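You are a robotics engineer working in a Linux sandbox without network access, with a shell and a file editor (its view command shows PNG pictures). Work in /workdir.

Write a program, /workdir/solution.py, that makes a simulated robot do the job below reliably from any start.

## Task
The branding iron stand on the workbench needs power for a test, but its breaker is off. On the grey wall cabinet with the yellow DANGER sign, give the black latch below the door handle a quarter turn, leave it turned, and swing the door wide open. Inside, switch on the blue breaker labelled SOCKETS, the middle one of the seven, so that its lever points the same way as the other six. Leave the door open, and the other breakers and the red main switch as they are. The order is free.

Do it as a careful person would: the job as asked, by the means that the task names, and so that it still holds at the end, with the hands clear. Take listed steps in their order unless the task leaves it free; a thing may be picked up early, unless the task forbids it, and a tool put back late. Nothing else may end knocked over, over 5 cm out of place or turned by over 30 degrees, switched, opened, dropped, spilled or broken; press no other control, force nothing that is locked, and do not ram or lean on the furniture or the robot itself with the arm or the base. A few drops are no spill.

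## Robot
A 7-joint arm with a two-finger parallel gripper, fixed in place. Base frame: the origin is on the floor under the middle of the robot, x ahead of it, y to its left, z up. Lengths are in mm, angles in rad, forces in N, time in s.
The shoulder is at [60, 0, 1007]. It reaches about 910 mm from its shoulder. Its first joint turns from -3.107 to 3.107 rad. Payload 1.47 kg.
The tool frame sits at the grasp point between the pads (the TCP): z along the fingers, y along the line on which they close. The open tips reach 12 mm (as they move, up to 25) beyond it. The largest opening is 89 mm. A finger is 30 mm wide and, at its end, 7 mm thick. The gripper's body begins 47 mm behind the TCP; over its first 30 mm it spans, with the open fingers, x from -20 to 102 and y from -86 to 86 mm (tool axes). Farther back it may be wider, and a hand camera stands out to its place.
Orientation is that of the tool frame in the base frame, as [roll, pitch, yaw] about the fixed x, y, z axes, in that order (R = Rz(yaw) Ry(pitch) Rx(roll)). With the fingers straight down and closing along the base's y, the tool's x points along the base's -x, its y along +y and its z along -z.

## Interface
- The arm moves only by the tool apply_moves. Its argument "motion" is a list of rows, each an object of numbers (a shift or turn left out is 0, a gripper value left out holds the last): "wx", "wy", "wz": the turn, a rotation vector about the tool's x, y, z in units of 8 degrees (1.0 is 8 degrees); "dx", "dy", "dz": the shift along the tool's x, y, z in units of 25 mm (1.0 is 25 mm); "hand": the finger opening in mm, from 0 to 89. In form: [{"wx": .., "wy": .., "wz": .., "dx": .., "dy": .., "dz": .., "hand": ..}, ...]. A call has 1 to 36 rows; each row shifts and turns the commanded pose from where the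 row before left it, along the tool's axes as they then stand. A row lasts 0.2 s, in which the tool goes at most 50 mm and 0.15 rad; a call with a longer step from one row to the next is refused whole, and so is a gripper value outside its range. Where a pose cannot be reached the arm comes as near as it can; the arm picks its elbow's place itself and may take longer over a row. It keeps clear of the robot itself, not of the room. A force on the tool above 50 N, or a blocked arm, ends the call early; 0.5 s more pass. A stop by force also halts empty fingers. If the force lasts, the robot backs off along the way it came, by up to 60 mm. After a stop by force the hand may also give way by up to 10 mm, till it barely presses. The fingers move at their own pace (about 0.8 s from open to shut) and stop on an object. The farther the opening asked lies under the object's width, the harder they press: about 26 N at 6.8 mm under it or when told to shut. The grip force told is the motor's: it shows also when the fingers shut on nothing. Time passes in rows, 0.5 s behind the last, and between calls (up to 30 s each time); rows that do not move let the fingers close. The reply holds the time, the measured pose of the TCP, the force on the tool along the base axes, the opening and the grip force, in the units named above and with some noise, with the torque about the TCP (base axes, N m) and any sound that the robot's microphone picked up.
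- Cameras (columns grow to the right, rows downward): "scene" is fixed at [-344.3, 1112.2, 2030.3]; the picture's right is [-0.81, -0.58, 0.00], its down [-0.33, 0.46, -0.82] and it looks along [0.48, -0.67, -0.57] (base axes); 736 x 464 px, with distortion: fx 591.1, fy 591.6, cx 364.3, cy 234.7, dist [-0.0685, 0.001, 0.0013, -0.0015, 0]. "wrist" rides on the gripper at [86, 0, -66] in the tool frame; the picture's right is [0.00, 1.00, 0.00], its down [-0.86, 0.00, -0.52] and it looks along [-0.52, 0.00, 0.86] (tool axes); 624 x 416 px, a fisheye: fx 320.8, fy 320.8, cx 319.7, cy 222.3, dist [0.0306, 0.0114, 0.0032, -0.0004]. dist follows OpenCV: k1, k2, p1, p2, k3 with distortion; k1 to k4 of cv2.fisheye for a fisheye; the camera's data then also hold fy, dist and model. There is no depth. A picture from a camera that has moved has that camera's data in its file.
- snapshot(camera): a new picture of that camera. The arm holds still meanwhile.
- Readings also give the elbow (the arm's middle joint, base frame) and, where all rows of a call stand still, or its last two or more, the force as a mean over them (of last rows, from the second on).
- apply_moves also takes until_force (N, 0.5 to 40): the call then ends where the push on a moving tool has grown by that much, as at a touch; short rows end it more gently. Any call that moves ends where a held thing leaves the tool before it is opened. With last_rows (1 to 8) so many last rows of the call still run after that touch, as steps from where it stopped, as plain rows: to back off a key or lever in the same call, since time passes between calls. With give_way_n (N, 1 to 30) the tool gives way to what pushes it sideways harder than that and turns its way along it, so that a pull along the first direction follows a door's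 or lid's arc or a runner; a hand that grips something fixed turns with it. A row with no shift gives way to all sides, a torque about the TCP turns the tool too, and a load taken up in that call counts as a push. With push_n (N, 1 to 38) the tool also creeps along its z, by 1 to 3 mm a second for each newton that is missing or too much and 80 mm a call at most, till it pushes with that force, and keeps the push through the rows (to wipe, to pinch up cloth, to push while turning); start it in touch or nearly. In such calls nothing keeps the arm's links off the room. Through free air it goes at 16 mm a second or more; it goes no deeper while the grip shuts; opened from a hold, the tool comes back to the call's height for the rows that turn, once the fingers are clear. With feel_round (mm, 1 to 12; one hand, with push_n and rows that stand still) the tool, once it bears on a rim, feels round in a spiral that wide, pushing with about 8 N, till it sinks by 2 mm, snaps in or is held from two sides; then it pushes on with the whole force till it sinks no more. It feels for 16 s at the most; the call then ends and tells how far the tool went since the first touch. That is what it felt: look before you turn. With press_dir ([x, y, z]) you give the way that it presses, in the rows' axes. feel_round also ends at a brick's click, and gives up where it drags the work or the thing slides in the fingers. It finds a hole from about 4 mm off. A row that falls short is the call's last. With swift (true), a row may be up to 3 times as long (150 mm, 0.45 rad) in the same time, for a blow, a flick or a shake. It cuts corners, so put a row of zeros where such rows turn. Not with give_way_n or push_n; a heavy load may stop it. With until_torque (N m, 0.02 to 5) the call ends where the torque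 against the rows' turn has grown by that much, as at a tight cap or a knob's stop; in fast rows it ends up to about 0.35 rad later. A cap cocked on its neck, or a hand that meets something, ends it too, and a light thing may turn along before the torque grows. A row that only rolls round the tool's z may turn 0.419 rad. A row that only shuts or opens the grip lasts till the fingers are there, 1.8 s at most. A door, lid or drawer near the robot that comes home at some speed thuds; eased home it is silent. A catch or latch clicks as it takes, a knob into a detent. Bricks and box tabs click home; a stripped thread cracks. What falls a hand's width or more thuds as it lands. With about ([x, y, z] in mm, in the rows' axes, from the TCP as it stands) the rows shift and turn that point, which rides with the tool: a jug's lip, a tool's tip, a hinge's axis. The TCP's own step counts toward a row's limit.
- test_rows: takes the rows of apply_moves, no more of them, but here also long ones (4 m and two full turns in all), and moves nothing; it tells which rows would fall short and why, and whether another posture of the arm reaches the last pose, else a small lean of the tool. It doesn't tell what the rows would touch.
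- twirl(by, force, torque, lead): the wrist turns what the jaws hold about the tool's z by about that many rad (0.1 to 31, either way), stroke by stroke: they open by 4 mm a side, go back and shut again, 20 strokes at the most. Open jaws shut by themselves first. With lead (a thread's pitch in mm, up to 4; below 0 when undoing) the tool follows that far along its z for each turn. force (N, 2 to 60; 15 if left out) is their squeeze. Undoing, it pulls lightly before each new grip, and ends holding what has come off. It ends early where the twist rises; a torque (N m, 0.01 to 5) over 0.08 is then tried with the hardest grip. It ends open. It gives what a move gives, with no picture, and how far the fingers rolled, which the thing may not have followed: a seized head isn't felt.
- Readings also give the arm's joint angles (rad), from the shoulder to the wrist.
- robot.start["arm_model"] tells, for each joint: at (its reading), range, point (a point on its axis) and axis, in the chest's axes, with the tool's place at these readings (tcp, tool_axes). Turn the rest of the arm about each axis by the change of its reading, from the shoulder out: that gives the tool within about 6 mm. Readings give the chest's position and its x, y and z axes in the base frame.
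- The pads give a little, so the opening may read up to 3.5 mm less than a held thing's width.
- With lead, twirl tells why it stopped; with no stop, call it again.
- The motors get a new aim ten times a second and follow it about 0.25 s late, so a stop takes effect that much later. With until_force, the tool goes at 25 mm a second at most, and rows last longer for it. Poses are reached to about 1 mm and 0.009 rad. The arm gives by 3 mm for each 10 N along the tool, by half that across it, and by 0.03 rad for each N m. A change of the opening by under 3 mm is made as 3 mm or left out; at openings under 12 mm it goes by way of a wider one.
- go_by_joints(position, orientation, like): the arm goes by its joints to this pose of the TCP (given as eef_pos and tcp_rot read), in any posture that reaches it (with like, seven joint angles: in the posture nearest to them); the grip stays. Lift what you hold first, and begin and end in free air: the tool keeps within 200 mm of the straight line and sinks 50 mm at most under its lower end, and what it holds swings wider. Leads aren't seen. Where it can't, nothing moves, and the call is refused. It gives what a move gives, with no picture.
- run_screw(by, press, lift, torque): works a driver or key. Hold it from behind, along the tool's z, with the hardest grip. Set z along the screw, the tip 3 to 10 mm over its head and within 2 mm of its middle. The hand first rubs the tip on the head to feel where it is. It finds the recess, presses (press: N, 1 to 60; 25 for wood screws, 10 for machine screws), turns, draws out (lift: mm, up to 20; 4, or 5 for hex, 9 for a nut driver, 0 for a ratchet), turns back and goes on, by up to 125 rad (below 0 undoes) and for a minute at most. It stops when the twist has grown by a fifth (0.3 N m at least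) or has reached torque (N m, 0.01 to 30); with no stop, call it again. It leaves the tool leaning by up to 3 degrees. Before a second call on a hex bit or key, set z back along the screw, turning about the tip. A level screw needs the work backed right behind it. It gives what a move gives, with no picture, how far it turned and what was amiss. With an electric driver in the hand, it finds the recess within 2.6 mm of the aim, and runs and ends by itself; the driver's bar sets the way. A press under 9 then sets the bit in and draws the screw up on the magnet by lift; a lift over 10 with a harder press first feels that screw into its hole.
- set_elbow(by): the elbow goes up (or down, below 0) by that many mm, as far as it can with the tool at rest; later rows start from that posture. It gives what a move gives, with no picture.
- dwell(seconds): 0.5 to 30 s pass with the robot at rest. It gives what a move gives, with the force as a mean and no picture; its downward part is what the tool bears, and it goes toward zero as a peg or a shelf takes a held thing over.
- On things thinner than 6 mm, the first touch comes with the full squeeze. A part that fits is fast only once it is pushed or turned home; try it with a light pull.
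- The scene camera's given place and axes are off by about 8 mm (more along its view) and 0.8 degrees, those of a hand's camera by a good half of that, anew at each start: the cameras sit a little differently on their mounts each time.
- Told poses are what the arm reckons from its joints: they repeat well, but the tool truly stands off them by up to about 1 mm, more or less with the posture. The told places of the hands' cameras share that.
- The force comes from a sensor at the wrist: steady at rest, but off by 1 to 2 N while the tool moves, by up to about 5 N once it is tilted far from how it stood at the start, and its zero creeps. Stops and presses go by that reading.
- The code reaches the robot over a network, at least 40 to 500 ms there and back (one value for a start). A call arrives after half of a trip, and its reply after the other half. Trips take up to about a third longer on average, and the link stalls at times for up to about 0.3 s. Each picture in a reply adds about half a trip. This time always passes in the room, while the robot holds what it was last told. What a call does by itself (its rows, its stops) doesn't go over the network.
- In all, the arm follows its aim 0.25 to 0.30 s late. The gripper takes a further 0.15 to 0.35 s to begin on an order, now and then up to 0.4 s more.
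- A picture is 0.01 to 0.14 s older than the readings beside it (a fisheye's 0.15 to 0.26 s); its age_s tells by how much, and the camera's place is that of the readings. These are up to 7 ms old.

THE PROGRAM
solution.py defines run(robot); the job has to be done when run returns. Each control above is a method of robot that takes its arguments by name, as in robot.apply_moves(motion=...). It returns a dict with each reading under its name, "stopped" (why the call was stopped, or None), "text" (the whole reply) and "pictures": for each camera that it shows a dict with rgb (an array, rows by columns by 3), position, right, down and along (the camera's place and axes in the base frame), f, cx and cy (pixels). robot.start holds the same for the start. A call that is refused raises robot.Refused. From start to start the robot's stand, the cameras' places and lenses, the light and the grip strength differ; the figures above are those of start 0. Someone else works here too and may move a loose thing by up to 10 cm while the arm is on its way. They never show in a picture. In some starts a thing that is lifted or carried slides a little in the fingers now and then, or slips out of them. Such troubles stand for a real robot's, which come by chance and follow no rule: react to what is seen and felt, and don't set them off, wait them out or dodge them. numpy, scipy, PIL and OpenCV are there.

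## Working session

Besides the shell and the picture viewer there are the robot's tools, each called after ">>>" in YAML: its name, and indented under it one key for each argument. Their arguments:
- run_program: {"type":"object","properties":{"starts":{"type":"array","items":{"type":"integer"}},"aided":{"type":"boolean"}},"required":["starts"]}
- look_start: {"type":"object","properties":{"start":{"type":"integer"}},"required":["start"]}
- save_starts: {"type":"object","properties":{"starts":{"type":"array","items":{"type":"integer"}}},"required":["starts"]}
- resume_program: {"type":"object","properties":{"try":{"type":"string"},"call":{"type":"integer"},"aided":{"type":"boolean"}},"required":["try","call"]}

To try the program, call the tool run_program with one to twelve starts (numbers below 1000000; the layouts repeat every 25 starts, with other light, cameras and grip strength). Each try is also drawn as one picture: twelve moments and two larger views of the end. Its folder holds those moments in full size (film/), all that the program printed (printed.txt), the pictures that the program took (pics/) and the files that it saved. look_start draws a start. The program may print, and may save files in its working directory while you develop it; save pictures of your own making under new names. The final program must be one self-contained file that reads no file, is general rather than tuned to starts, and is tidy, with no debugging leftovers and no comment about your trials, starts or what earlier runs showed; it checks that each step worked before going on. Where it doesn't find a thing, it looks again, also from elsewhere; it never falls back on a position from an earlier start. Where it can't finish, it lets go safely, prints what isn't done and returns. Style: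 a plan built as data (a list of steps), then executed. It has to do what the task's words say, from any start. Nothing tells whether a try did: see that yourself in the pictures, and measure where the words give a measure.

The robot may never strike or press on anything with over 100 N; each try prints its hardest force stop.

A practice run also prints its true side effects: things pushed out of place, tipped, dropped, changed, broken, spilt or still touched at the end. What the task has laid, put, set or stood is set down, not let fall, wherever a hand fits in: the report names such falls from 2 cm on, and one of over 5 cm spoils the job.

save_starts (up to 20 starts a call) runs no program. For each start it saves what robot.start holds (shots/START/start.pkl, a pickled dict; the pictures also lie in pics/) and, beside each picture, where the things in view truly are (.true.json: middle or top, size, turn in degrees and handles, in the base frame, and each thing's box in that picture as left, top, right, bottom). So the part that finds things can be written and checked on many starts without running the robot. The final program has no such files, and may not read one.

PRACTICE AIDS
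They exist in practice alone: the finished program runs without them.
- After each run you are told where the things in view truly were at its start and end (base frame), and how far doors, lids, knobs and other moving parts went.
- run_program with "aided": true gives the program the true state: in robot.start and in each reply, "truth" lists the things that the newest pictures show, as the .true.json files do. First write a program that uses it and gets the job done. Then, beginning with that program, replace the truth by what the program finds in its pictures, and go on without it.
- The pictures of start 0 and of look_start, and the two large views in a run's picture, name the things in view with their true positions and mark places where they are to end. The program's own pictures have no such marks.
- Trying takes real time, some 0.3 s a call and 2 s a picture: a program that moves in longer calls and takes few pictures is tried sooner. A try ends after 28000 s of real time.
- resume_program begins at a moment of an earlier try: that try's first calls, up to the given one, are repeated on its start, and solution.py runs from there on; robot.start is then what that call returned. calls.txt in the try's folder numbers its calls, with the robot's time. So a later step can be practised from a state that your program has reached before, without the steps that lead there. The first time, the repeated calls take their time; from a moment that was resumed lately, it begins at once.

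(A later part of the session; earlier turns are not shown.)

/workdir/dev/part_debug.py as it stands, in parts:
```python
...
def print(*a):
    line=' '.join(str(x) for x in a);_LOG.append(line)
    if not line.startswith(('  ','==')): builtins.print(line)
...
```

>>> run_program:
  starts: [20000,21001,22002,23004,24005,25006,26007,27008,28009,29010,30012,31018]

```text
start 20000: the program ran to its end; ended at 277 s after 141 calls; force stops 0; side effects: none; picture: runs/020_start20000/film.png
truly, at the start (base frame, mm): distribution board door latch middle [596.0, 98.0, 1150.0], turned to -0.0 degrees (shut 0.0, open 90.0); distribution board door middle [630.0, 349.0, 1300.0], turned to 0.0 degrees (shut 0.0, open 110.0); distribution board main switch middle [667.0, -10.0, 1305.0], turned to 90.0 degrees (shut 0.0, open 90.0)
truly, at the end (base frame, mm): distribution board door middle [355.0, 719.0, 1300.0], turned to 110.0 degrees (shut 0.0, open 110.0); sockets breaker middle [698.0, 350.0, 1303.0], turned to 30.0 degrees (shut -30.0, open 30.0); machines breaker middle [698.0, 420.0, 1303.0], turned to 30.0 degrees (shut -30.0, open 30.0); lights breaker middle [698.0, 280.0, 1303.0], turned to 30.0 degrees (shut -30.0, open 30.0); air breaker middle [698.0, 490.0, 1303.0], turned to 30.0 degrees (shut -30.0, open 30.0); door breaker middle [698.0, 210.0, 1303.0], turned to 30.0 degrees (shut -30.0, open 30.0); crane breaker middle [698.0, 560.0, 1303.0], turned to 30.0 degrees (shut -30.0, open 30.0); heat breaker middle [698.0, 140.0, 1303.0], turned to 30.0 degrees (shut -30.0, open 30.0); distribution board main switch middle [667.0, -10.0, 1305.0], turned to 90.0 degrees (shut 0.0, open 90.0)
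truly, parts that move: distribution board door latch turns from 0 (shut) to 90 (open) degrees: -0 at the start, -0 to 90 on the way, 90 at the end; distribution board door turns from 0 (shut) to 110 (open) degrees: 0 at the start, 0 to 110 on the way, 110 at the end; distribution board main switch turns from 0 (shut) to 90 (open) degrees: 90 at the start, 90 to 90 on the way, 90 at the end; sockets breaker turns from -30 (shut) to 30 (open) degrees: -30 at the start, -30 to 30 on the way, 30 at the end; machines breaker turns from -30 (shut) to 30 (open) degrees: 30 at the start, 30 to 30 on the way, 30 at the end; air breaker turns from -30 (shut) to 30 (open) degrees: 30 at the start, 30 to 30 on the way, 30 at the end; lights breaker turns from -30 (shut) to 30 (open) degrees: 30 at the start, 30 to 30 on the way, 30 at the end; crane breaker turns from -30 (shut) to 30 (open) degrees: 30 at the start, 30 to 30 on the way, 30 at the end
The latch is turned, the door stands wide open and the SOCKETS breaker is on.

start 21001: the program ran to its end; ended at 232 s after 136 calls; force stops 0; side effects: none; picture: runs/020_start21001/film.png
truly, at the start (base frame, mm): distribution board door latch middle [496.0, 98.0, 1150.0], turned to -0.0 degrees (shut 0.0, open 90.0); distribution board door middle [530.0, 349.0, 1300.0], turned to 0.0 degrees (shut 0.0, open 110.0); distribution board main switch middle [567.0, -10.0, 1305.0], turned to 90.0 degrees (shut 0.0, open 90.0)
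truly, at the end (base frame, mm): distribution board door middle [255.0, 719.0, 1300.0], turned to 110.0 degrees (shut 0.0, open 110.0); sockets breaker middle [598.0, 350.0, 1303.0], turned to 30.0 degrees (shut -30.0, open 30.0); lights breaker middle [598.0, 280.0, 1303.0], turned to 30.0 degrees (shut -30.0, open 30.0); machines breaker middle [598.0, 420.0, 1303.0], turned to 30.0 degrees (shut -30.0, open 30.0); door breaker middle [598.0, 210.0, 1303.0], turned to 30.0 degrees (shut -30.0, open 30.0); air breaker middle [598.0, 490.0, 1303.0], turned to 30.0 degrees (shut -30.0, open 30.0); heat breaker middle [598.0, 140.0, 1303.0], turned to 30.0 degrees (shut -30.0, open 30.0); crane breaker middle [598.0, 560.0, 1303.0], turned to 30.0 degrees (shut -30.0, open 30.0); distribution board main switch middle [567.0, -10.0, 1305.0], turned to 90.0 degrees (shut 0.0, open 90.0)
truly, parts that move: distribution board door latch turns from 0 (shut) to 90 (open) degrees: -0 at the start, -0 to 90 on the way, 90 at the end; distribution board door turns from 0 (shut) to 110 (open) degrees: 0 at the start, 0 to 110 on the way, 110 at the end; distribution board main switch turns from 0 (shut) to 90 (open) degrees: 90 at the start, 90 to 90 on the way, 90 at the end; sockets breaker turns from -30 (shut) to 30 (open) degrees: -30 at the start, -30 to 30 on the way, 30 at the end; machines breaker turns from -30 (shut) to 30 (open) degrees: 30 at the start, 30 to 30 on the way, 30 at the end; air breaker turns from -30 (shut) to 30 (open) degrees: 30 at the start, 30 to 30 on the way, 30 at the end; lights breaker turns from -30 (shut) to 30 (open) degrees: 30 at the start, 30 to 30 on the way, 30 at the end; crane breaker turns from -30 (shut) to 30 (open) degrees: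 30 at the start, 30 to 30 on the way, 30 at the end
The latch is turned, the door stands wide open and the SOCKETS breaker is on.

start 22002: the program ran to its end; ended at 228 s after 135 calls; force stops 0; side effects: none; picture: runs/020_start22002/film.png
truly, at the start (base frame, mm): distribution board door latch middle [546.0, 98.0, 1150.0], turned to -0.0 degrees (shut 0.0, open 90.0); distribution board door middle [580.0, 349.0, 1300.0], turned to 0.0 degrees (shut 0.0, open 110.0); distribution board main switch middle [617.0, -10.0, 1305.0], turned to 90.0 degrees (shut 0.0, open 90.0)
truly, at the end (base frame, mm): distribution board door middle [305.0, 719.0, 1300.0], turned to 110.0 degrees (shut 0.0, open 110.0); sockets breaker middle [648.0, 350.0, 1303.0], turned to 30.0 degrees (shut -30.0, open 30.0); machines breaker middle [648.0, 420.0, 1303.0], turned to 30.0 degrees (shut -30.0, open 30.0); lights breaker middle [648.0, 280.0, 1303.0], turned to 30.0 degrees (shut -30.0, open 30.0); air breaker middle [648.0, 490.0, 1303.0], turned to 30.0 degrees (shut -30.0, open 30.0); door breaker middle [648.0, 210.0, 1303.0], turned to 30.0 degrees (shut -30.0, open 30.0); crane breaker middle [648.0, 560.0, 1303.0], turned to 30.0 degrees (shut -30.0, open 30.0); heat breaker middle [648.0, 140.0, 1303.0], turned to 30.0 degrees (shut -30.0, open 30.0); distribution board main switch middle [617.0, -10.0, 1305.0], turned to 90.0 degrees (shut 0.0, open 90.0)
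truly, parts that move: distribution board door latch turns from 0 (shut) to 90 (open) degrees: -0 at the start, -0 to 90 on the way, 90 at the end; distribution board door turns from 0 (shut) to 110 (open) degrees: 0 at the start, 0 to 110 on the way, 110 at the end; distribution board main switch turns from 0 (shut) to 90 (open) degrees: 90 at the start, 90 to 90 on the way, 90 at the end; sockets breaker turns from -30 (shut) to 30 (open) degrees: -30 at the start, -30 to 30 on the way, 30 at the end; machines breaker turns from -30 (shut) to 30 (open) degrees: 30 at the start, 30 to 30 on the way, 30 at the end; air breaker turns from -30 (shut) to 30 (open) degrees: 30 at the start, 30 to 30 on the way, 30 at the end; lights breaker turns from -30 (shut) to 30 (open) degrees: 30 at the start, 30 to 30 on the way, 30 at the end; crane breaker turns from -30 (shut) to 30 (open) degrees: 30 at the start, 30 to 30 on the way, 30 at the end
The latch is turned, the door stands wide open and the SOCKETS breaker is on.

start 23004: the program ran to its end; ended at 272 s after 137 calls; force stops 0; side effects: none; picture: runs/020_start23004/film.png
truly, at the start (base frame, mm): distribution board door latch middle [496.0, 98.0, 1150.0], turned to -0.0 degrees (shut 0.0, open 90.0); distribution board door middle [530.0, 349.0, 1300.0], turned to 0.0 degrees (shut 0.0, open 110.0); distribution board main switch middle [567.0, -10.0, 1305.0], turned to 90.0 degrees (shut 0.0, open 90.0)
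truly, at the end (base frame, mm): distribution board door middle [255.0, 719.0, 1300.0], turned to 110.0 degrees (shut 0.0, open 110.0); sockets breaker middle [598.0, 350.0, 1303.0], turned to 30.0 degrees (shut -30.0, open 30.0); machines breaker middle [598.0, 420.0, 1303.0], turned to 30.0 degrees (shut -30.0, open 30.0); lights breaker middle [598.0, 280.0, 1303.0], turned to 30.0 degrees (shut -30.0, open 30.0); air breaker middle [598.0, 490.0, 1303.0], turned to 30.0 degrees (shut -30.0, open 30.0); door breaker middle [598.0, 210.0, 1303.0], turned to 30.0 degrees (shut -30.0, open 30.0); crane breaker middle [598.0, 560.0, 1303.0], turned to 30.0 degrees (shut -30.0, open 30.0); heat breaker middle [598.0, 140.0, 1303.0], turned to 30.0 degrees (shut -30.0, open 30.0); distribution board main switch middle [567.0, -10.0, 1305.0], turned to 90.0 degrees (shut 0.0, open 90.0)
truly, parts that move: distribution board door latch turns from 0 (shut) to 90 (open) degrees: -0 at the start, -0 to 90 on the way, 90 at the end; distribution board door turns from 0 (shut) to 110 (open) degrees: 0 at the start, 0 to 110 on the way, 110 at the end; distribution board main switch turns from 0 (shut) to 90 (open) degrees: 90 at the start, 90 to 90 on the way, 90 at the end; sockets breaker turns from -30 (shut) to 30 (open) degrees: -30 at the start, -30 to 30 on the way, 30 at the end; machines breaker turns from -30 (shut) to 30 (open) degrees: 30 at the start, 30 to 30 on the way, 30 at the end; air breaker turns from -30 (shut) to 30 (open) degrees: 30 at the start, 30 to 30 on the way, 30 at the end; lights breaker turns from -30 (shut) to 30 (open) degrees: 30 at the start, 30 to 30 on the way, 30 at the end; crane breaker turns from -30 (shut) to 30 (open) degrees: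 30 at the start, 30 to 30 on the way, 30 at the end
The latch is turned, the door stands wide open and the SOCKETS breaker is on.

start 24005: the program ran to its end; ended at 232 s after 135 calls; force stops 0; side effects: none; picture: runs/020_start24005/film.png
truly, at the start (base frame, mm): distribution board door latch middle [546.0, 98.0, 1150.0], turned to -0.0 degrees (shut 0.0, open 90.0); distribution board door middle [580.0, 349.0, 1300.0], turned to 0.0 degrees (shut 0.0, open 110.0); distribution board main switch middle [617.0, -10.0, 1305.0], turned to 90.0 degrees (shut 0.0, open 90.0)
truly, at the end (base frame, mm): distribution board door middle [305.0, 719.0, 1300.0], turned to 110.0 degrees (shut 0.0, open 110.0); sockets breaker middle [648.0, 350.0, 1303.0], turned to 30.0 degrees (shut -30.0, open 30.0); machines breaker middle [648.0, 420.0, 1303.0], turned to 30.0 degrees (shut -30.0, open 30.0); lights breaker middle [648.0, 280.0, 1303.0], turned to 30.0 degrees (shut -30.0, open 30.0); air breaker middle [648.0, 490.0, 1303.0], turned to 30.0 degrees (shut -30.0, open 30.0); door breaker middle [648.0, 210.0, 1303.0], turned to 30.0 degrees (shut -30.0, open 30.0); crane breaker middle [648.0, 560.0, 1303.0], turned to 30.0 degrees (shut -30.0, open 30.0); heat breaker middle [648.0, 140.0, 1303.0], turned to 30.0 degrees (shut -30.0, open 30.0); distribution board main switch middle [617.0, -10.0, 1305.0], turned to 90.0 degrees (shut 0.0, open 90.0)
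truly, parts that move: distribution board door latch turns from 0 (shut) to 90 (open) degrees: -0 at the start, -0 to 90 on the way, 90 at the end; distribution board door turns from 0 (shut) to 110 (open) degrees: 0 at the start, 0 to 110 on the way, 110 at the end; distribution board main switch turns from 0 (shut) to 90 (open) degrees: 90 at the start, 90 to 90 on the way, 90 at the end; sockets breaker turns from -30 (shut) to 30 (open) degrees: -30 at the start, -30 to 30 on the way, 30 at the end; machines breaker turns from -30 (shut) to 30 (open) degrees: 30 at the start, 30 to 30 on the way, 30 at the end; air breaker turns from -30 (shut) to 30 (open) degrees: 30 at the start, 30 to 30 on the way, 30 at the end; lights breaker turns from -30 (shut) to 30 (open) degrees: 30 at the start, 30 to 30 on the way, 30 at the end; crane breaker turns from -30 (shut) to 30 (open) degrees: 30 at the start, 30 to 30 on the way, 30 at the end
The latch is turned, the door stands wide open and the SOCKETS breaker is on.

start 25006: the program ran to its end; ended at 279 s after 182 calls; force stops 0; side effects: none; picture: runs/020_start25006/film.png
truly, at the start (base frame, mm): distribution board door latch middle [596.0, 98.0, 1150.0], turned to -0.0 degrees (shut 0.0, open 90.0); distribution board door middle [630.0, 349.0, 1300.0], turned to 0.0 degrees (shut 0.0, open 110.0); distribution board main switch middle [667.0, -10.0, 1305.0], turned to 90.0 degrees (shut 0.0, open 90.0)
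truly, at the end (base frame, mm): distribution board door middle [355.0, 719.0, 1300.0], turned to 110.0 degrees (shut 0.0, open 110.0); sockets breaker middle [698.0, 350.0, 1303.0], turned to 30.0 degrees (shut -30.0, open 30.0); machines breaker middle [698.0, 420.0, 1303.0], turned to 30.0 degrees (shut -30.0, open 30.0); lights breaker middle [698.0, 280.0, 1303.0], turned to 30.0 degrees (shut -30.0, open 30.0); air breaker middle [698.0, 490.0, 1303.0], turned to 30.0 degrees (shut -30.0, open 30.0); door breaker middle [698.0, 210.0, 1303.0], turned to 30.0 degrees (shut -30.0, open 30.0); crane breaker middle [698.0, 560.0, 1303.0], turned to 30.0 degrees (shut -30.0, open 30.0); heat breaker middle [698.0, 140.0, 1303.0], turned to 30.0 degrees (shut -30.0, open 30.0); distribution board main switch middle [667.0, -10.0, 1305.0], turned to 90.0 degrees (shut 0.0, open 90.0)
truly, parts that move: distribution board door latch turns from 0 (shut) to 90 (open) degrees: -0 at the start, -0 to 90 on the way, 90 at the end; distribution board door turns from 0 (shut) to 110 (open) degrees: 0 at the start, 0 to 110 on the way, 110 at the end; distribution board main switch turns from 0 (shut) to 90 (open) degrees: 90 at the start, 90 to 90 on the way, 90 at the end; sockets breaker turns from -30 (shut) to 30 (open) degrees: -30 at the start, -30 to 30 on the way, 30 at the end; machines breaker turns from -30 (shut) to 30 (open) degrees: 30 at the start, 30 to 30 on the way, 30 at the end; air breaker turns from -30 (shut) to 30 (open) degrees: 30 at the start, 30 to 30 on the way, 30 at the end; lights breaker turns from -30 (shut) to 30 (open) degrees: 30 at the start, 30 to 30 on the way, 30 at the end; crane breaker turns from -30 (shut) to 30 (open) degrees: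 30 at the start, 30 to 30 on the way, 30 at the end
The latch is turned, the door stands wide open and the SOCKETS breaker is on.

start 26007: the program ran to its end; ended at 235 s after 137 calls; force stops 0; side effects: none; picture: runs/020_start26007/film.png
truly, at the start (base frame, mm): distribution board door latch middle [496.0, 98.0, 1150.0], turned to -0.0 degrees (shut 0.0, open 90.0); distribution board door middle [530.0, 349.0, 1300.0], turned to 0.0 degrees (shut 0.0, open 110.0); distribution board main switch middle [567.0, -10.0, 1305.0], turned to 90.0 degrees (shut 0.0, open 90.0)
truly, at the end (base frame, mm): distribution board door middle [255.0, 719.0, 1300.0], turned to 110.0 degrees (shut 0.0, open 110.0); sockets breaker middle [598.0, 350.0, 1303.0], turned to 30.0 degrees (shut -30.0, open 30.0); machines breaker middle [598.0, 420.0, 1303.0], turned to 30.0 degrees (shut -30.0, open 30.0); lights breaker middle [598.0, 280.0, 1303.0], turned to 30.0 degrees (shut -30.0, open 30.0); air breaker middle [598.0, 490.0, 1303.0], turned to 30.0 degrees (shut -30.0, open 30.0); door breaker middle [598.0, 210.0, 1303.0], turned to 30.0 degrees (shut -30.0, open 30.0); crane breaker middle [598.0, 560.0, 1303.0], turned to 30.0 degrees (shut -30.0, open 30.0); heat breaker middle [598.0, 140.0, 1303.0], turned to 30.0 degrees (shut -30.0, open 30.0); distribution board main switch middle [567.0, -10.0, 1305.0], turned to 90.0 degrees (shut 0.0, open 90.0)
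truly, parts that move: distribution board door latch turns from 0 (shut) to 90 (open) degrees: -0 at the start, -0 to 90 on the way, 90 at the end; distribution board door turns from 0 (shut) to 110 (open) degrees: 0 at the start, 0 to 110 on the way, 110 at the end; distribution board main switch turns from 0 (shut) to 90 (open) degrees: 90 at the start, 90 to 90 on the way, 90 at the end; sockets breaker turns from -30 (shut) to 30 (open) degrees: -30 at the start, -30 to 30 on the way, 30 at the end; machines breaker turns from -30 (shut) to 30 (open) degrees: 30 at the start, 30 to 30 on the way, 30 at the end; air breaker turns from -30 (shut) to 30 (open) degrees: 30 at the start, 30 to 30 on the way, 30 at the end; lights breaker turns from -30 (shut) to 30 (open) degrees: 30 at the start, 30 to 30 on the way, 30 at the end; crane breaker turns from -30 (shut) to 30 (open) degrees: 30 at the start, 30 to 30 on the way, 30 at the end
The latch is turned, the door stands wide open and the SOCKETS breaker is on.

start 27008: the program ran to its end; ended at 275 s after 135 calls; force stops 0; side effects: none; picture: runs/020_start27008/film.png
truly, at the start (base frame, mm): distribution board door latch middle [546.0, 98.0, 1150.0], turned to -0.0 degrees (shut 0.0, open 90.0); distribution board door middle [580.0, 349.0, 1300.0], turned to 0.0 degrees (shut 0.0, open 110.0); distribution board main switch middle [617.0, -10.0, 1305.0], turned to 90.0 degrees (shut 0.0, open 90.0)
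truly, at the end (base frame, mm): distribution board door middle [305.0, 719.0, 1300.0], turned to 110.0 degrees (shut 0.0, open 110.0); sockets breaker middle [648.0, 350.0, 1303.0], turned to 30.0 degrees (shut -30.0, open 30.0); lights breaker middle [648.0, 280.0, 1303.0], turned to 30.0 degrees (shut -30.0, open 30.0); machines breaker middle [648.0, 420.0, 1303.0], turned to 30.0 degrees (shut -30.0, open 30.0); door breaker middle [648.0, 210.0, 1303.0], turned to 30.0 degrees (shut -30.0, open 30.0); air breaker middle [648.0, 490.0, 1303.0], turned to 30.0 degrees (shut -30.0, open 30.0); heat breaker middle [648.0, 140.0, 1303.0], turned to 30.0 degrees (shut -30.0, open 30.0); crane breaker middle [648.0, 560.0, 1303.0], turned to 30.0 degrees (shut -30.0, open 30.0); distribution board main switch middle [617.0, -10.0, 1305.0], turned to 90.0 degrees (shut 0.0, open 90.0)
truly, parts that move: distribution board door latch turns from 0 (shut) to 90 (open) degrees: -0 at the start, -0 to 90 on the way, 90 at the end; distribution board door turns from 0 (shut) to 110 (open) degrees: 0 at the start, 0 to 110 on the way, 110 at the end; distribution board main switch turns from 0 (shut) to 90 (open) degrees: 90 at the start, 90 to 90 on the way, 90 at the end; sockets breaker turns from -30 (shut) to 30 (open) degrees: -30 at the start, -30 to 30 on the way, 30 at the end; machines breaker turns from -30 (shut) to 30 (open) degrees: 30 at the start, 30 to 30 on the way, 30 at the end; air breaker turns from -30 (shut) to 30 (open) degrees: 30 at the start, 30 to 30 on the way, 30 at the end; lights breaker turns from -30 (shut) to 30 (open) degrees: 30 at the start, 30 to 30 on the way, 30 at the end; crane breaker turns from -30 (shut) to 30 (open) degrees: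 30 at the start, 30 to 30 on the way, 30 at the end
The latch is turned, the door stands wide open and the SOCKETS breaker is on.

start 28009: the program ran to its end; ended at 266 s after 140 calls; force stops 0; side effects: none; picture: runs/020_start28009/film.png
truly, at the start (base frame, mm): distribution board door latch middle [596.0, 98.0, 1150.0], turned to -0.0 degrees (shut 0.0, open 90.0); distribution board door middle [630.0, 349.0, 1300.0], turned to 0.0 degrees (shut 0.0, open 110.0); distribution board main switch middle [667.0, -10.0, 1305.0], turned to 90.0 degrees (shut 0.0, open 90.0)
truly, at the end (base frame, mm): distribution board door middle [355.0, 719.0, 1300.0], turned to 110.0 degrees (shut 0.0, open 110.0); sockets breaker middle [698.0, 350.0, 1303.0], turned to 30.0 degrees (shut -30.0, open 30.0); lights breaker middle [698.0, 280.0, 1303.0], turned to 30.0 degrees (shut -30.0, open 30.0); machines breaker middle [698.0, 420.0, 1303.0], turned to 30.0 degrees (shut -30.0, open 30.0); door breaker middle [698.0, 210.0, 1303.0], turned to 30.0 degrees (shut -30.0, open 30.0); air breaker middle [698.0, 490.0, 1303.0], turned to 30.0 degrees (shut -30.0, open 30.0); heat breaker middle [698.0, 140.0, 1303.0], turned to 30.0 degrees (shut -30.0, open 30.0); crane breaker middle [698.0, 560.0, 1303.0], turned to 30.0 degrees (shut -30.0, open 30.0); distribution board main switch middle [667.0, -10.0, 1305.0], turned to 90.0 degrees (shut 0.0, open 90.0)
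truly, parts that move: distribution board door latch turns from 0 (shut) to 90 (open) degrees: -0 at the start, -0 to 90 on the way, 90 at the end; distribution board door turns from 0 (shut) to 110 (open) degrees: 0 at the start, 0 to 110 on the way, 110 at the end; distribution board main switch turns from 0 (shut) to 90 (open) degrees: 90 at the start, 90 to 90 on the way, 90 at the end; sockets breaker turns from -30 (shut) to 30 (open) degrees: -30 at the start, -30 to 30 on the way, 30 at the end; machines breaker turns from -30 (shut) to 30 (open) degrees: 30 at the start, 30 to 30 on the way, 30 at the end; air breaker turns from -30 (shut) to 30 (open) degrees: 30 at the start, 30 to 30 on the way, 30 at the end; lights breaker turns from -30 (shut) to 30 (open) degrees: 30 at the start, 30 to 30 on the way, 30 at the end; crane breaker turns from -30 (shut) to 30 (open) degrees: 30 at the start, 30 to 30 on the way, 30 at the end
The latch is turned, the door stands wide open and the SOCKETS breaker is on.

start 29010: the program ran to its end; ended at 240 s after 136 calls; force stops 0; side effects: none; picture: runs/020_start29010/film.png
truly, at the start (base frame, mm): distribution board door latch middle [496.0, 98.0, 1150.0], turned to -0.0 degrees (shut 0.0, open 90.0); distribution board door middle [530.0, 349.0, 1300.0], turned to 0.0 degrees (shut 0.0, open 110.0); distribution board main switch middle [567.0, -10.0, 1305.0], turned to 90.0 degrees (shut 0.0, open 90.0)
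truly, at the end (base frame, mm): distribution board door middle [255.0, 719.0, 1300.0], turned to 110.0 degrees (shut 0.0, open 110.0); sockets breaker middle [598.0, 350.0, 1303.0], turned to 30.0 degrees (shut -30.0, open 30.0); lights breaker middle [598.0, 280.0, 1303.0], turned to 30.0 degrees (shut -30.0, open 30.0); machines breaker middle [598.0, 420.0, 1303.0], turned to 30.0 degrees (shut -30.0, open 30.0); door breaker middle [598.0, 210.0, 1303.0], turned to 30.0 degrees (shut -30.0, open 30.0); air breaker middle [598.0, 490.0, 1303.0], turned to 30.0 degrees (shut -30.0, open 30.0); heat breaker middle [598.0, 140.0, 1303.0], turned to 30.0 degrees (shut -30.0, open 30.0); crane breaker middle [598.0, 560.0, 1303.0], turned to 30.0 degrees (shut -30.0, open 30.0); distribution board main switch middle [567.0, -10.0, 1305.0], turned to 90.0 degrees (shut 0.0, open 90.0)
truly, parts that move: distribution board door latch turns from 0 (shut) to 90 (open) degrees: -0 at the start, -0 to 90 on the way, 90 at the end; distribution board door turns from 0 (shut) to 110 (open) degrees: 0 at the start, 0 to 110 on the way, 110 at the end; distribution board main switch turns from 0 (shut) to 90 (open) degrees: 90 at the start, 90 to 90 on the way, 90 at the end; sockets breaker turns from -30 (shut) to 30 (open) degrees: -30 at the start, -30 to 30 on the way, 30 at the end; machines breaker turns from -30 (shut) to 30 (open) degrees: 30 at the start, 30 to 30 on the way, 30 at the end; air breaker turns from -30 (shut) to 30 (open) degrees: 30 at the start, 30 to 30 on the way, 30 at the end; lights breaker turns from -30 (shut) to 30 (open) degrees: 30 at the start, 30 to 30 on the way, 30 at the end; crane breaker turns from -30 (shut) to 30 (open) degrees: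 30 at the start, 30 to 30 on the way, 30 at the end
The latch is turned, the door stands wide open and the SOCKETS breaker is on.

start 30012: the program ran to its end; ended at 260 s after 140 calls; force stops 0; side effects: none; picture: runs/020_start30012/film.png
truly, at the start (base frame, mm): distribution board door latch middle [596.0, 98.0, 1150.0], turned to -0.0 degrees (shut 0.0, open 90.0); distribution board door middle [630.0, 349.0, 1300.0], turned to 0.0 degrees (shut 0.0, open 110.0); distribution board main switch middle [667.0, -10.0, 1305.0], turned to 90.0 degrees (shut 0.0, open 90.0)
truly, at the end (base frame, mm): distribution board door middle [355.0, 719.0, 1300.0], turned to 110.0 degrees (shut 0.0, open 110.0); sockets breaker middle [698.0, 350.0, 1303.0], turned to 30.0 degrees (shut -30.0, open 30.0); machines breaker middle [698.0, 420.0, 1303.0], turned to 30.0 degrees (shut -30.0, open 30.0); lights breaker middle [698.0, 280.0, 1303.0], turned to 30.0 degrees (shut -30.0, open 30.0); air breaker middle [698.0, 490.0, 1303.0], turned to 30.0 degrees (shut -30.0, open 30.0); door breaker middle [698.0, 210.0, 1303.0], turned to 30.0 degrees (shut -30.0, open 30.0); crane breaker middle [698.0, 560.0, 1303.0], turned to 30.0 degrees (shut -30.0, open 30.0); heat breaker middle [698.0, 140.0, 1303.0], turned to 30.0 degrees (shut -30.0, open 30.0); distribution board main switch middle [667.0, -10.0, 1305.0], turned to 90.0 degrees (shut 0.0, open 90.0)
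truly, parts that move: distribution board door latch turns from 0 (shut) to 90 (open) degrees: -0 at the start, -0 to 90 on the way, 90 at the end; distribution board door turns from 0 (shut) to 110 (open) degrees: 0 at the start, 0 to 110 on the way, 110 at the end; distribution board main switch turns from 0 (shut) to 90 (open) degrees: 90 at the start, 90 to 90 on the way, 90 at the end; sockets breaker turns from -30 (shut) to 30 (open) degrees: -30 at the start, -30 to 30 on the way, 30 at the end; machines breaker turns from -30 (shut) to 30 (open) degrees: 30 at the start, 30 to 30 on the way, 30 at the end; air breaker turns from -30 (shut) to 30 (open) degrees: 30 at the start, 30 to 30 on the way, 30 at the end; lights breaker turns from -30 (shut) to 30 (open) degrees: 30 at the start, 30 to 30 on the way, 30 at the end; crane breaker turns from -30 (shut) to 30 (open) degrees: 30 at the start, 30 to 30 on the way, 30 at the end
The latch is turned, the door stands wide open and the SOCKETS breaker is on.

start 31018: the program ran to its end; ended at 265 s after 138 calls; force stops 0; side effects: none; picture: runs/020_start31018/film.png
truly, at the start (base frame, mm): distribution board door latch middle [546.0, 98.0, 1150.0], turned to -0.0 degrees (shut 0.0, open 90.0); distribution board door middle [580.0, 349.0, 1300.0], turned to 0.0 degrees (shut 0.0, open 110.0); distribution board main switch middle [617.0, -10.0, 1305.0], turned to 90.0 degrees (shut 0.0, open 90.0)
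truly, at the end (base frame, mm): distribution board door middle [305.0, 719.0, 1300.0], turned to 110.0 degrees (shut 0.0, open 110.0); sockets breaker middle [648.0, 350.0, 1303.0], turned to 30.0 degrees (shut -30.0, open 30.0); lights breaker middle [648.0, 280.0, 1303.0], turned to 30.0 degrees (shut -30.0, open 30.0); machines breaker middle [648.0, 420.0, 1303.0], turned to 30.0 degrees (shut -30.0, open 30.0); door breaker middle [648.0, 210.0, 1303.0], turned to 30.0 degrees (shut -30.0, open 30.0); air breaker middle [648.0, 490.0, 1303.0], turned to 30.0 degrees (shut -30.0, open 30.0); heat breaker middle [648.0, 140.0, 1303.0], turned to 30.0 degrees (shut -30.0, open 30.0); crane breaker middle [648.0, 560.0, 1303.0], turned to 30.0 degrees (shut -30.0, open 30.0); distribution board main switch middle [617.0, -10.0, 1305.0], turned to 90.0 degrees (shut 0.0, open 90.0)
truly, parts that move: distribution board door latch turns from 0 (shut) to 90 (open) degrees: -0 at the start, -0 to 90 on the way, 90 at the end; distribution board door turns from 0 (shut) to 110 (open) degrees: 0 at the start, 0 to 110 on the way, 110 at the end; distribution board main switch turns from 0 (shut) to 90 (open) degrees: 90 at the start, 90 to 90 on the way, 90 at the end; sockets breaker turns from -30 (shut) to 30 (open) degrees: -30 at the start, -30 to 30 on the way, 30 at the end; machines breaker turns from -30 (shut) to 30 (open) degrees: 30 at the start, 30 to 30 on the way, 30 at the end; air breaker turns from -30 (shut) to 30 (open) degrees: 30 at the start, 30 to 30 on the way, 30 at the end; lights breaker turns from -30 (shut) to 30 (open) degrees: 30 at the start, 30 to 30 on the way, 30 at the end; crane breaker turns from -30 (shut) to 30 (open) degrees: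 30 at the start, 30 to 30 on the way, 30 at the end
The latch is turned, the door stands wide open and the SOCKETS breaker is on.
```

```bash
cd /workdir; md5sum solution.py runs/020_start25006/solution.py; for r in runs/020_*; do echo -n "$(basename $r | cut -c10-):$(grep -c snapshot $r/calls.txt) "; done; echo; head -3 runs/020_start25006/calls.txt | cut -c1-200; tail -n +100 runs/020_start25006/calls.txt | cut -c1-70 | awk '{printf "%s | ", $0}' | cut -c1-5000
```

```text
cf2c22e5f7880e8b968096b02e957490  solution.py
cf2c22e5f7880e8b968096b02e957490  runs/020_start25006/solution.py
20000:13 21001:13 22002:13 23004:13 24005:13 25006:16 26007:13 27008:13 28009:13 29010:13 30012:13 31018:13 
1 0.8 s apply_moves
2 2.6 s go_by_joints
3 4.5 s go_by_joints
100 194.1 s snapshot | 101 195.7 s apply_moves | 102 196.8 s dwell | 103 196.9 s snapshot | 104 198.4 s apply_moves | 105 199.5 s dwell | 106 199.6 s snapshot | 107 201.3 s apply_moves | 108 204.3 s apply_moves | 109 205.4 s dwell | 110 206.3 s apply_moves | 111 207.1 s apply_moves | 112 207.9 s apply_moves | 113 208.8 s apply_moves | 114 209.6 s apply_moves | 115 210.5 s apply_moves | 116 211.3 s apply_moves | 117 212.2 s apply_moves | 118 213.0 s apply_moves | 119 213.9 s apply_moves | 120 214.7 s apply_moves | 121 215.6 s apply_moves | 122 216.4 s apply_moves | 123 217.3 s apply_moves | 124 218.1 s apply_moves | 125 218.9 s apply_moves | 126 219.8 s apply_moves | 127 220.6 s apply_moves | 128 222.0 s apply_moves | 129 222.8 s apply_moves | 130 223.7 s apply_moves | 131 224.5 s apply_moves | 132 225.4 s apply_moves | 133 226.2 s apply_moves | 134 227.1 s apply_moves | 135 227.9 s apply_moves | 136 228.7 s apply_moves | 137 229.7 s apply_moves | 138 230.6 s apply_moves | 139 231.4 s apply_moves | 140 232.3 s apply_moves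 | 141 234.3 s apply_moves | 142 236.0 s apply_moves | 143 237.9 s apply_moves | 144 239.0 s dwell | 145 239.1 s snapshot | 146 241.4 s apply_moves | 147 242.5 s dwell | 148 242.6 s snapshot | 149 244.1 s apply_moves | 150 245.2 s dwell | 151 245.2 s snapshot | 152 246.7 s apply_moves | 153 249.8 s apply_moves | 154 250.8 s dwell | 155 252.5 s apply_moves | 156 253.3 s apply_moves | 157 254.2 s apply_moves | 158 255.0 s apply_moves | 159 255.9 s apply_moves | 160 256.7 s apply_moves | 161 257.6 s apply_moves | 162 258.4 s apply_moves | 163 259.2 s apply_moves | 164 260.1 s apply_moves | 165 260.9 s apply_moves | 166 261.8 s apply_moves | 167 262.6 s apply_moves | 168 263.5 s apply_moves | 169 264.4 s apply_moves | 170 265.2 s apply_moves | 171 266.9 s apply_moves | 172 268.2 s apply_moves | 173 270.9 s apply_moves | 174 272.0 s dwell | 175 272.1 s snapshot | 176 273.6 s apply_moves | 177 274.7 s dwell | 178 274.8 s snapshot | 179 276.4 s apply_moves | 180 277.5 s dwell | 181 277.6 s snapshot | 182 279.1 s apply_moves | 
```

```bash
cd /workdir/dev; cp ../solution.py final_v1.py; cat part_motion.py part_see.py part_job.py part_debug.py > ../solution.py
```

```text
(no output)
```

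>>> run_program:
  starts: [25006]

```text
start 25006: the program ran to its end; ended at 333 s after 238 calls; force stops 0; side effects: none; picture: runs/021_start25006/film.png
truly, at the start (base frame, mm): distribution board door latch middle [596.0, 98.0, 1150.0], turned to -0.0 degrees (shut 0.0, open 90.0); distribution board door middle [630.0, 349.0, 1300.0], turned to 0.0 degrees (shut 0.0, open 110.0); distribution board main switch middle [667.0, -10.0, 1305.0], turned to 90.0 degrees (shut 0.0, open 90.0)
truly, at the end (base frame, mm): distribution board door middle [355.0, 719.0, 1300.0], turned to 110.0 degrees (shut 0.0, open 110.0); sockets breaker middle [697.0, 350.0, 1287.0], turned to -27.9 degrees (shut -30.0, open 30.0); machines breaker middle [698.0, 420.0, 1303.0], turned to 30.0 degrees (shut -30.0, open 30.0); lights breaker middle [698.0, 280.0, 1303.0], turned to 30.0 degrees (shut -30.0, open 30.0); air breaker middle [698.0, 490.0, 1303.0], turned to 30.0 degrees (shut -30.0, open 30.0); door breaker middle [698.0, 210.0, 1303.0], turned to 30.0 degrees (shut -30.0, open 30.0); crane breaker middle [698.0, 560.0, 1303.0], turned to 30.0 degrees (shut -30.0, open 30.0); heat breaker middle [698.0, 140.0, 1303.0], turned to 30.0 degrees (shut -30.0, open 30.0); distribution board main switch middle [667.0, -10.0, 1305.0], turned to 90.0 degrees (shut 0.0, open 90.0)
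truly, parts that move: distribution board door latch turns from 0 (shut) to 90 (open) degrees: -0 at the start, -0 to 90 on the way, 90 at the end; distribution board door turns from 0 (shut) to 110 (open) degrees: 0 at the start, 0 to 110 on the way, 110 at the end; distribution board main switch turns from 0 (shut) to 90 (open) degrees: 90 at the start, 90 to 90 on the way, 90 at the end; sockets breaker turns from -30 (shut) to 30 (open) degrees: -30 at the start, -30 to -26.2 on the way, -27.9 at the end; machines breaker turns from -30 (shut) to 30 (open) degrees: 30 at the start, 30 to 30 on the way, 30 at the end; air breaker turns from -30 (shut) to 30 (open) degrees: 30 at the start, 30 to 30 on the way, 30 at the end; lights breaker turns from -30 (shut) to 30 (open) degrees: 30 at the start, 30 to 30 on the way, 30 at the end; crane breaker turns from -30 (shut) to 30 (open) degrees: 30 at the start, 30 to 30 on the way, 30 at the end
Could not switch on the SOCKETS breaker: it did not work.
Not done: switch on the SOCKETS breaker; draw the hand clear.
```

```bash
cd /workdir; cp dev/final_v1.py solution.py; f=$(ls -d runs/*_start25006 | tail -1)/log.txt; sed -n '/== switch on/,$p' $f | sed 's/ q \[[^]]*\]//; s/ z \[[^]]*\]//; s/ w 0.0 [0-9.]*//; s/== > hinge.*swing/== >/' | cut -c1-135 | head -70
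```

```text
== switch on the SOCKETS breaker
  . 197.0 n 3 [613.4, 344.9, 1241.2] roll -0.1 F [1.5, 2.2, 2.2] T [-0.07, 0.34, -0.31]  []
  . 200.0 n 12 [674.0, 344.2, 1243.0] roll -0.2 F [1.1, 2.0, 2.6] T [-0.08, 0.39, -0.29]  []
  . 202.0 n 1 [673.7, 344.6, 1245.1] roll -0.2 F [1.6, 2.3, 2.5] T [-0.07, 0.38, -0.31]  []
  . 202.8 n 1 [673.6, 344.7, 1248.3] roll -0.2 F [1.4, 2.3, 2.3] T [-0.06, 0.35, -0.33]  []
  . 203.7 n 1 [673.6, 344.5, 1251.5] roll -0.2 F [1.4, 2.1, 2.0] T [-0.05, 0.31, -0.3]  []
  . 204.5 n 1 [673.6, 344.5, 1254.8] roll -0.2 F [1.3, 1.9, 2.3] T [-0.07, 0.36, -0.27]  []
  . 205.3 n 1 [673.7, 344.7, 1257.6] roll -0.2 F [1.6, 2.2, 1.9] T [-0.05, 0.3, -0.3]  []
  . 206.2 n 1 [673.9, 344.3, 1260.3] roll -0.2 F [1.6, 2.2, 1.5] T [-0.06, 0.38, -0.31]  []
  . 207.9 n 1 [673.9, 344.3, 1260.6] roll -0.0 F [-0.9, 0.4, -3.0] T [-0.1, 0.5, -0.33]  []
  . 208.7 n 1 [673.7, 344.3, 1260.8] roll -0.0 F [-2.3, -0.4, -5.7] T [-0.11, 0.53, -0.33]  []
  . 209.6 n 1 [673.5, 344.6, 1261.1] roll 0.1 F [-3.8, -1.5, -8.8] T [-0.11, 0.54, -0.34]  []
  . 210.4 n 1 [673.5, 344.7, 1261.4] roll 0.2 F [-4.8, -2.5, -11.7] T [-0.11, 0.57, -0.35]  []
  . 211.2 n 1 [673.4, 344.6, 1261.7] roll 0.1 F [-5.1, -3.0, -13.8] T [-0.11, 0.58, -0.35]  []
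  . 212.1 n 1 [673.4, 344.8, 1262.2] roll 0.3 F [-6.0, -4.1, -16.8] T [-0.12, 0.63, -0.35]  []
  . 212.9 n 1 [673.6, 344.7, 1262.2] roll 0.4 F [-6.3, -4.3, -16.9] T [-0.12, 0.63, -0.37]  []
  . 213.8 n 1 [673.7, 344.7, 1262.3] roll 0.5 F [-6.5, -4.5, -17.0] T [-0.12, 0.6, -0.34]  []
  . 214.7 n 1 [673.5, 344.7, 1262.6] roll 0.7 F [-4.9, -3.8, -22.4] T [-0.14, 0.65, -0.3]  []
  . 215.6 n 1 [673.4, 344.7, 1262.6] roll 0.6 F [-4.9, -3.6, -22.4] T [-0.07, 0.66, -0.32]  []
  . 216.4 n 1 [673.4, 344.8, 1262.8] roll 0.8 F [-5.4, -3.7, -22.7] T [-0.05, 0.66, -0.32]  []
  . 217.8 n 1 [673.1, 344.7, 1262.7] roll 0.9 F [2.2, 2.0, -2.4] T [-0.08, 0.4, -0.23] stopped in row 1: the arm was blocked (hand on s
  . 218.6 n 1 [673.0, 344.7, 1262.8] roll 0.9 F [0.3, 0.7, -5.6] T [-0.07, 0.44, -0.24]  []
  . 219.4 n 1 [673.0, 344.7, 1262.9] roll 1.0 F [-1.0, -0.8, -10.5] T [-0.06, 0.47, -0.24]  []
  . 220.3 n 1 [672.9, 344.6, 1263.0] roll 1.0 F [-2.3, -1.6, -13.6] T [-0.05, 0.51, -0.27]  []
  . 221.1 n 1 [672.6, 344.5, 1263.3] roll 1.0 F [-3.6, -2.8, -17.2] T [-0.04, 0.53, -0.27]  []
  . 222.0 n 1 [672.5, 344.5, 1263.4] roll 1.0 F [-4.8, -3.4, -20.2] T [-0.04, 0.58, -0.27]  []
  . 222.8 n 1 [672.5, 344.5, 1263.5] roll 1.2 F [-5.9, -4.3, -23.2] T [-0.04, 0.59, -0.28]  []
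  . 223.7 n 1 [672.4, 344.4, 1263.6] roll 1.3 F [-5.9, -4.4, -23.3] T [-0.03, 0.6, -0.27]  []
  . 224.5 n 1 [672.3, 344.4, 1263.6] roll 1.4 F [-6.0, -4.4, -23.3] T [-0.03, 0.58, -0.34]  []
  . 225.4 n 1 [672.3, 344.3, 1263.7] roll 1.5 F [-6.5, -4.7, -23.6] T [-0.03, 0.59, -0.33]  []
  . 226.2 n 1 [672.2, 344.3, 1263.8] roll 1.7 F [-6.7, -4.6, -23.5] T [-0.03, 0.57, -0.33]  []
  . 227.1 n 1 [672.1, 344.4, 1263.6] roll 1.9 F [-7.0, -4.4, -23.8] T [-0.03, 0.56, -0.33]  []
  . 228.4 n 1 [671.7, 344.3, 1263.6] roll 2.0 F [0.2, 1.6, -3.6] T [-0.08, 0.43, -0.28] stopped in row 1: the arm was blocked (hand on 
  . 230.2 n 1 [671.6, 344.0, 1239.4] roll 2.1 F [1.1, 1.9, 2.3] T [-0.09, 0.38, -0.27]  []
  . 231.4 n 3 [603.6, 344.8, 1261.2] roll 0.2 F [1.7, 2.6, 2.5] T [-0.06, 0.39, -0.34]  []
  . 233.3 n 6 [504.3, 401.8, 1334.2] roll -0.1 F [2.0, 1.8, 1.8] T [0.01, 0.29, -0.31]  []
  . snap
  . 236.8 n 4 [502.7, 303.4, 1334.4] roll -0.1 F [1.7, 1.9, 1.8] T [0.0, 0.32, -0.32]  []
  . snap
  . 239.4 n 4 [563.0, 350.6, 1294.8] roll -0.0 F [2.1, 2.0, 1.6] T [0.0, 0.28, -0.35]  []
  . snap
== > 104.5 ('lever', array([ 697.19,  349.86, 1286.95]), np.float64(19.0))
== switch on the SOCKETS breaker
  . 242.1 n 3 [613.4, 345.4, 1241.5] roll -0.2 F [1.6, 2.1, 2.6] T [-0.07, 0.39, -0.29]  []
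  . 245.3 n 12 [674.1, 343.7, 1241.6] roll 0.4 F [1.5, 2.0, 2.3] T [-0.07, 0.36, -0.27]  []
  . 248.1 n 1 [674.2, 342.7, 1243.6] roll 0.3 F [1.2, 2.2, 2.7] T [-0.08, 0.41, -0.31]  []
  . 248.9 n 1 [674.2, 343.0, 1246.9] roll 0.3 F [1.2, 2.1, 2.2] T [-0.06, 0.34, -0.3]  []
  . 249.7 n 1 [674.0, 342.9, 1250.4] roll 0.3 F [1.7, 1.8, 2.9] T [-0.09, 0.44, -0.23]  []
  . 250.6 n 1 [674.2, 342.9, 1252.9] roll 0.3 F [1.4, 2.3, 2.3] T [-0.06, 0.36, -0.32]  []
  . 251.4 n 1 [674.2, 342.8, 1256.0] roll 0.3 F [1.5, 1.9, 2.6] T [-0.08, 0.39, -0.27]  []
  . 252.3 n 1 [674.1, 342.7, 1259.1] roll 0.3 F [1.3, 1.9, 2.5] T [-0.08, 0.39, -0.27]  []
  . 253.3 n 1 [674.2, 343.1, 1261.4] roll 0.4 F [1.7, 1.9, 0.6] T [-0.08, 0.37, -0.26]  []
  . 254.1 n 1 [674.2, 343.2, 1261.5] roll 0.4 F [0.2, 0.6, 0.4] T [-0.09, 0.42, -0.27]  []
  . 255.0 n 1 [674.2, 343.1, 1261.6] roll 0.5 F [-1.0, -0.7, -5.3] T [-0.11, 0.47, -0.26]  []
  . 255.8 n 1 [674.1, 343.1, 1261.7] roll 0.5 F [-1.7, -2.6, -8.7] T [-0.09, 0.5, -0.29]  []
  . 256.6 n 1 [674.0, 343.1, 1261.8] roll 0.6 F [-2.8, -3.5, -11.5] T [-0.1, 0.53, -0.28]  []
  . 257.5 n 1 [674.1, 342.9, 1261.8] roll 0.7 F [-4.1, -4.7, -14.7] T [-0.1, 0.54, -0.29]  []
  . 258.3 n 1 [673.9, 342.9, 1262.0] roll 0.7 F [-5.0, -5.3, -16.7] T [-0.11, 0.57, -0.29]  []
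  . 259.2 n 1 [673.9, 342.9, 1262.2] roll 0.8 F [-5.7, -4.3, -16.5] T [-0.13, 0.6, -0.32]  []
  . 260.0 n 1 [673.8, 342.9, 1262.3] roll 0.8 F [-6.1, -4.3, -16.8] T [-0.03, 0.59, -0.33]  []
  . 260.8 n 1 [673.9, 342.8, 1262.4] roll 0.9 F [-6.0, -4.9, -16.9] T [-0.02, 0.61, -0.34]  []
  . 261.7 n 1 [673.8, 342.7, 1262.4] roll 1.1 F [-6.1, -4.7, -16.9] T [-0.02, 0.59, -0.33]  []
  . 263.0 n 1 [673.6, 342.7, 1262.4] roll 1.2 F [2.8, 2.4, 2.3] T [-0.1, 0.46, -0.26] stopped in row 1: the arm was blocked (hand on so
  . 263.9 n 1 [673.6, 342.6, 1262.4] roll 1.3 F [0.4, 0.9, -0.3] T [-0.09, 0.49, -0.28]  []
  . 264.7 n 1 [673.5, 342.6, 1262.5] roll 1.3 F [-0.8, -0.4, -4.9] T [-0.07, 0.52, -0.31]  []
  . 265.6 n 1 [673.4, 342.6, 1262.6] roll 1.3 F [-1.9, -1.4, -7.9] T [-0.06, 0.56, -0.3]  []
  . 266.4 n 1 [673.0, 342.7, 1262.9] roll 1.4 F [-2.9, -2.4, -11.2] T [-0.06, 0.58, -0.3]  []
  . 267.3 n 1 [673.0, 342.6, 1263.0] roll 1.4 F [-4.1, -3.0, -14.2] T [-0.06, 0.6, -0.31]  []
  . 268.1 n 1 [672.9, 342.6, 1263.1] roll 1.5 F [-5.1, -3.7, -16.7] T [-0.05, 0.64, -0.31]  []
  . 269.0 n 1 [672.8, 342.6, 1263.2] roll 1.6 F [-5.5, -3.8, -17.1] T [-0.05, 0.62, -0.32]  []
```

```bash
cd /workdir; sed -n '104,112p' runs/021_start25006/calls.txt; cat > dev/x1.py <<'E'
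import numpy as np
from scipy.spatial.transform import Rotation
np.set_printoptions(precision=1,suppress=True)
def run(robot):
    s=robot.start;R=Rotation.from_euler('xyz',s['tcp_rot']).as_matrix();f0=np.array(s['force']);p0=np.array(s['eef_pos'])
    def show(t,l): print(t,l['time_s'],np.array(l['eef_pos'])-p0,np.array(l['force'])-f0,l['stopped'],[x for x in l['text'].split('\n') if 'heard' in x])
    def rows(v,n): d=R.T@np.array(v,float)/25/n;return [dict(dx=d[0],dy=d[1],dz=d[2])]*n
    show('touch',robot.apply_moves(motion=rows((0,0,24),12),until_force=4))
    for F in (10,16,22,28,34,38):
        l=robot.apply_moves(motion=[{}]*5,push_n=F,press_dir=(R.T@[0,0,1.]).tolist());show('push %d'%F,l)
        if l['eef_pos'][2]-p0[2]>32: break
    show('rest',robot.dwell(seconds=0.5))
    show('down',robot.apply_moves(motion=rows((0,0,-20),2)))
E
cp dev/x1.py solution.py
```

```text
104 195.3 s dwell
105 195.4 s snapshot
106 197.0 s apply_moves
107 200.0 s apply_moves
108 201.1 s dwell
109 202.0 s apply_moves
110 202.8 s apply_moves
111 203.7 s apply_moves
112 204.5 s apply_moves
```

>>> resume_program:
  try: "021_start25006"
  call: 109

```text
start 25006: the program ran to its end; ended at 218 s after 9 calls; force stops 0; side effects: none; picture: runs/022_start25006/film.png
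truly, at the start (base frame, mm): distribution board door latch middle [596.0, 98.0, 1150.0], turned to -0.0 degrees (shut 0.0, open 90.0); distribution board door middle [630.0, 349.0, 1300.0], turned to 0.0 degrees (shut 0.0, open 110.0); distribution board main switch middle [667.0, -10.0, 1305.0], turned to 90.0 degrees (shut 0.0, open 90.0)
truly, at the end (base frame, mm): distribution board door middle [355.0, 719.0, 1300.0], turned to 110.0 degrees (shut 0.0, open 110.0); sockets breaker middle [697.0, 350.0, 1287.0], turned to -27.8 degrees (shut -30.0, open 30.0); lights breaker middle [698.0, 280.0, 1303.0], turned to 30.0 degrees (shut -30.0, open 30.0); machines breaker middle [698.0, 420.0, 1303.0], turned to 30.0 degrees (shut -30.0, open 30.0); door breaker middle [698.0, 210.0, 1303.0], turned to 30.0 degrees (shut -30.0, open 30.0); air breaker middle [698.0, 490.0, 1303.0], turned to 30.0 degrees (shut -30.0, open 30.0); heat breaker middle [698.0, 140.0, 1303.0], turned to 30.0 degrees (shut -30.0, open 30.0); crane breaker middle [698.0, 560.0, 1303.0], turned to 30.0 degrees (shut -30.0, open 30.0); distribution board main switch middle [667.0, -10.0, 1305.0], turned to 90.0 degrees (shut 0.0, open 90.0)
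truly, parts that move: distribution board door latch turns from 0 (shut) to 90 (open) degrees: -0 at the start, -0 to 90 on the way, 90 at the end; distribution board door turns from 0 (shut) to 110 (open) degrees: 0 at the start, 0 to 110 on the way, 110 at the end; distribution board main switch turns from 0 (shut) to 90 (open) degrees: 90 at the start, 90 to 90 on the way, 90 at the end; sockets breaker turns from -30 (shut) to 30 (open) degrees: -27.8 at the start, -27.8 to -27.8 on the way, -27.8 at the end; lights breaker turns from -30 (shut) to 30 (open) degrees: 30 at the start, 30 to 30 on the way, 30 at the end; machines breaker turns from -30 (shut) to 30 (open) degrees: 30 at the start, 30 to 30 on the way, 30 at the end; door breaker turns from -30 (shut) to 30 (open) degrees: 30 at the start, 30 to 30 on the way, 30 at the end; air breaker turns from -30 (shut) to 30 (open) degrees: 30 at the start, 30 to 30 on the way, 30 at the end
touch 204.7 [ 0.6  0.3 15. ] [ 0.4 -0.2 -2.8] stopped in row 11: the force on the tool changed by as much as was asked; the commanded pose now lies on the row's line, as far along as the tool got []
push 10 206.3 [ 0.6  0.2 15.7] [-2.9 -2.6 -9.5] None []
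push 16 208.0 [ 0.3  0.6 16.7] [ -6.3  -5.8 -18.4] None []
push 22 209.6 [ 0.4  0.7 17. ] [ -7.4  -6.5 -19.4] None []
push 28 211.8 [ 0.4  0.8 17. ] [-0.9 -0.5 -3.7] stopped in row 5: the arm was blocked (hand on something outside); the commanded pose is now the measured one []
push 34 213.4 [ 1.5  2.  17.6] [ -9.7  -7.8 -26.1] None []
push 38 215.6 [ 3.1  3.4 17.5] [-0.3 -0.4 -3.6] stopped in row 5: the arm was blocked (hand on something outside); the commanded pose is now the measured one []
rest 216.7 [ 3.2  3.4 17.5] [-1.5 -0.8 -2.8] None []
down 217.7 [ 0.8  2.2 -1.5] [ 0.1 -0.5 -0.4] None []
```

```bash
cd /workdir; cp dev/final_v1.py solution.py
```

```text
(no output)
```

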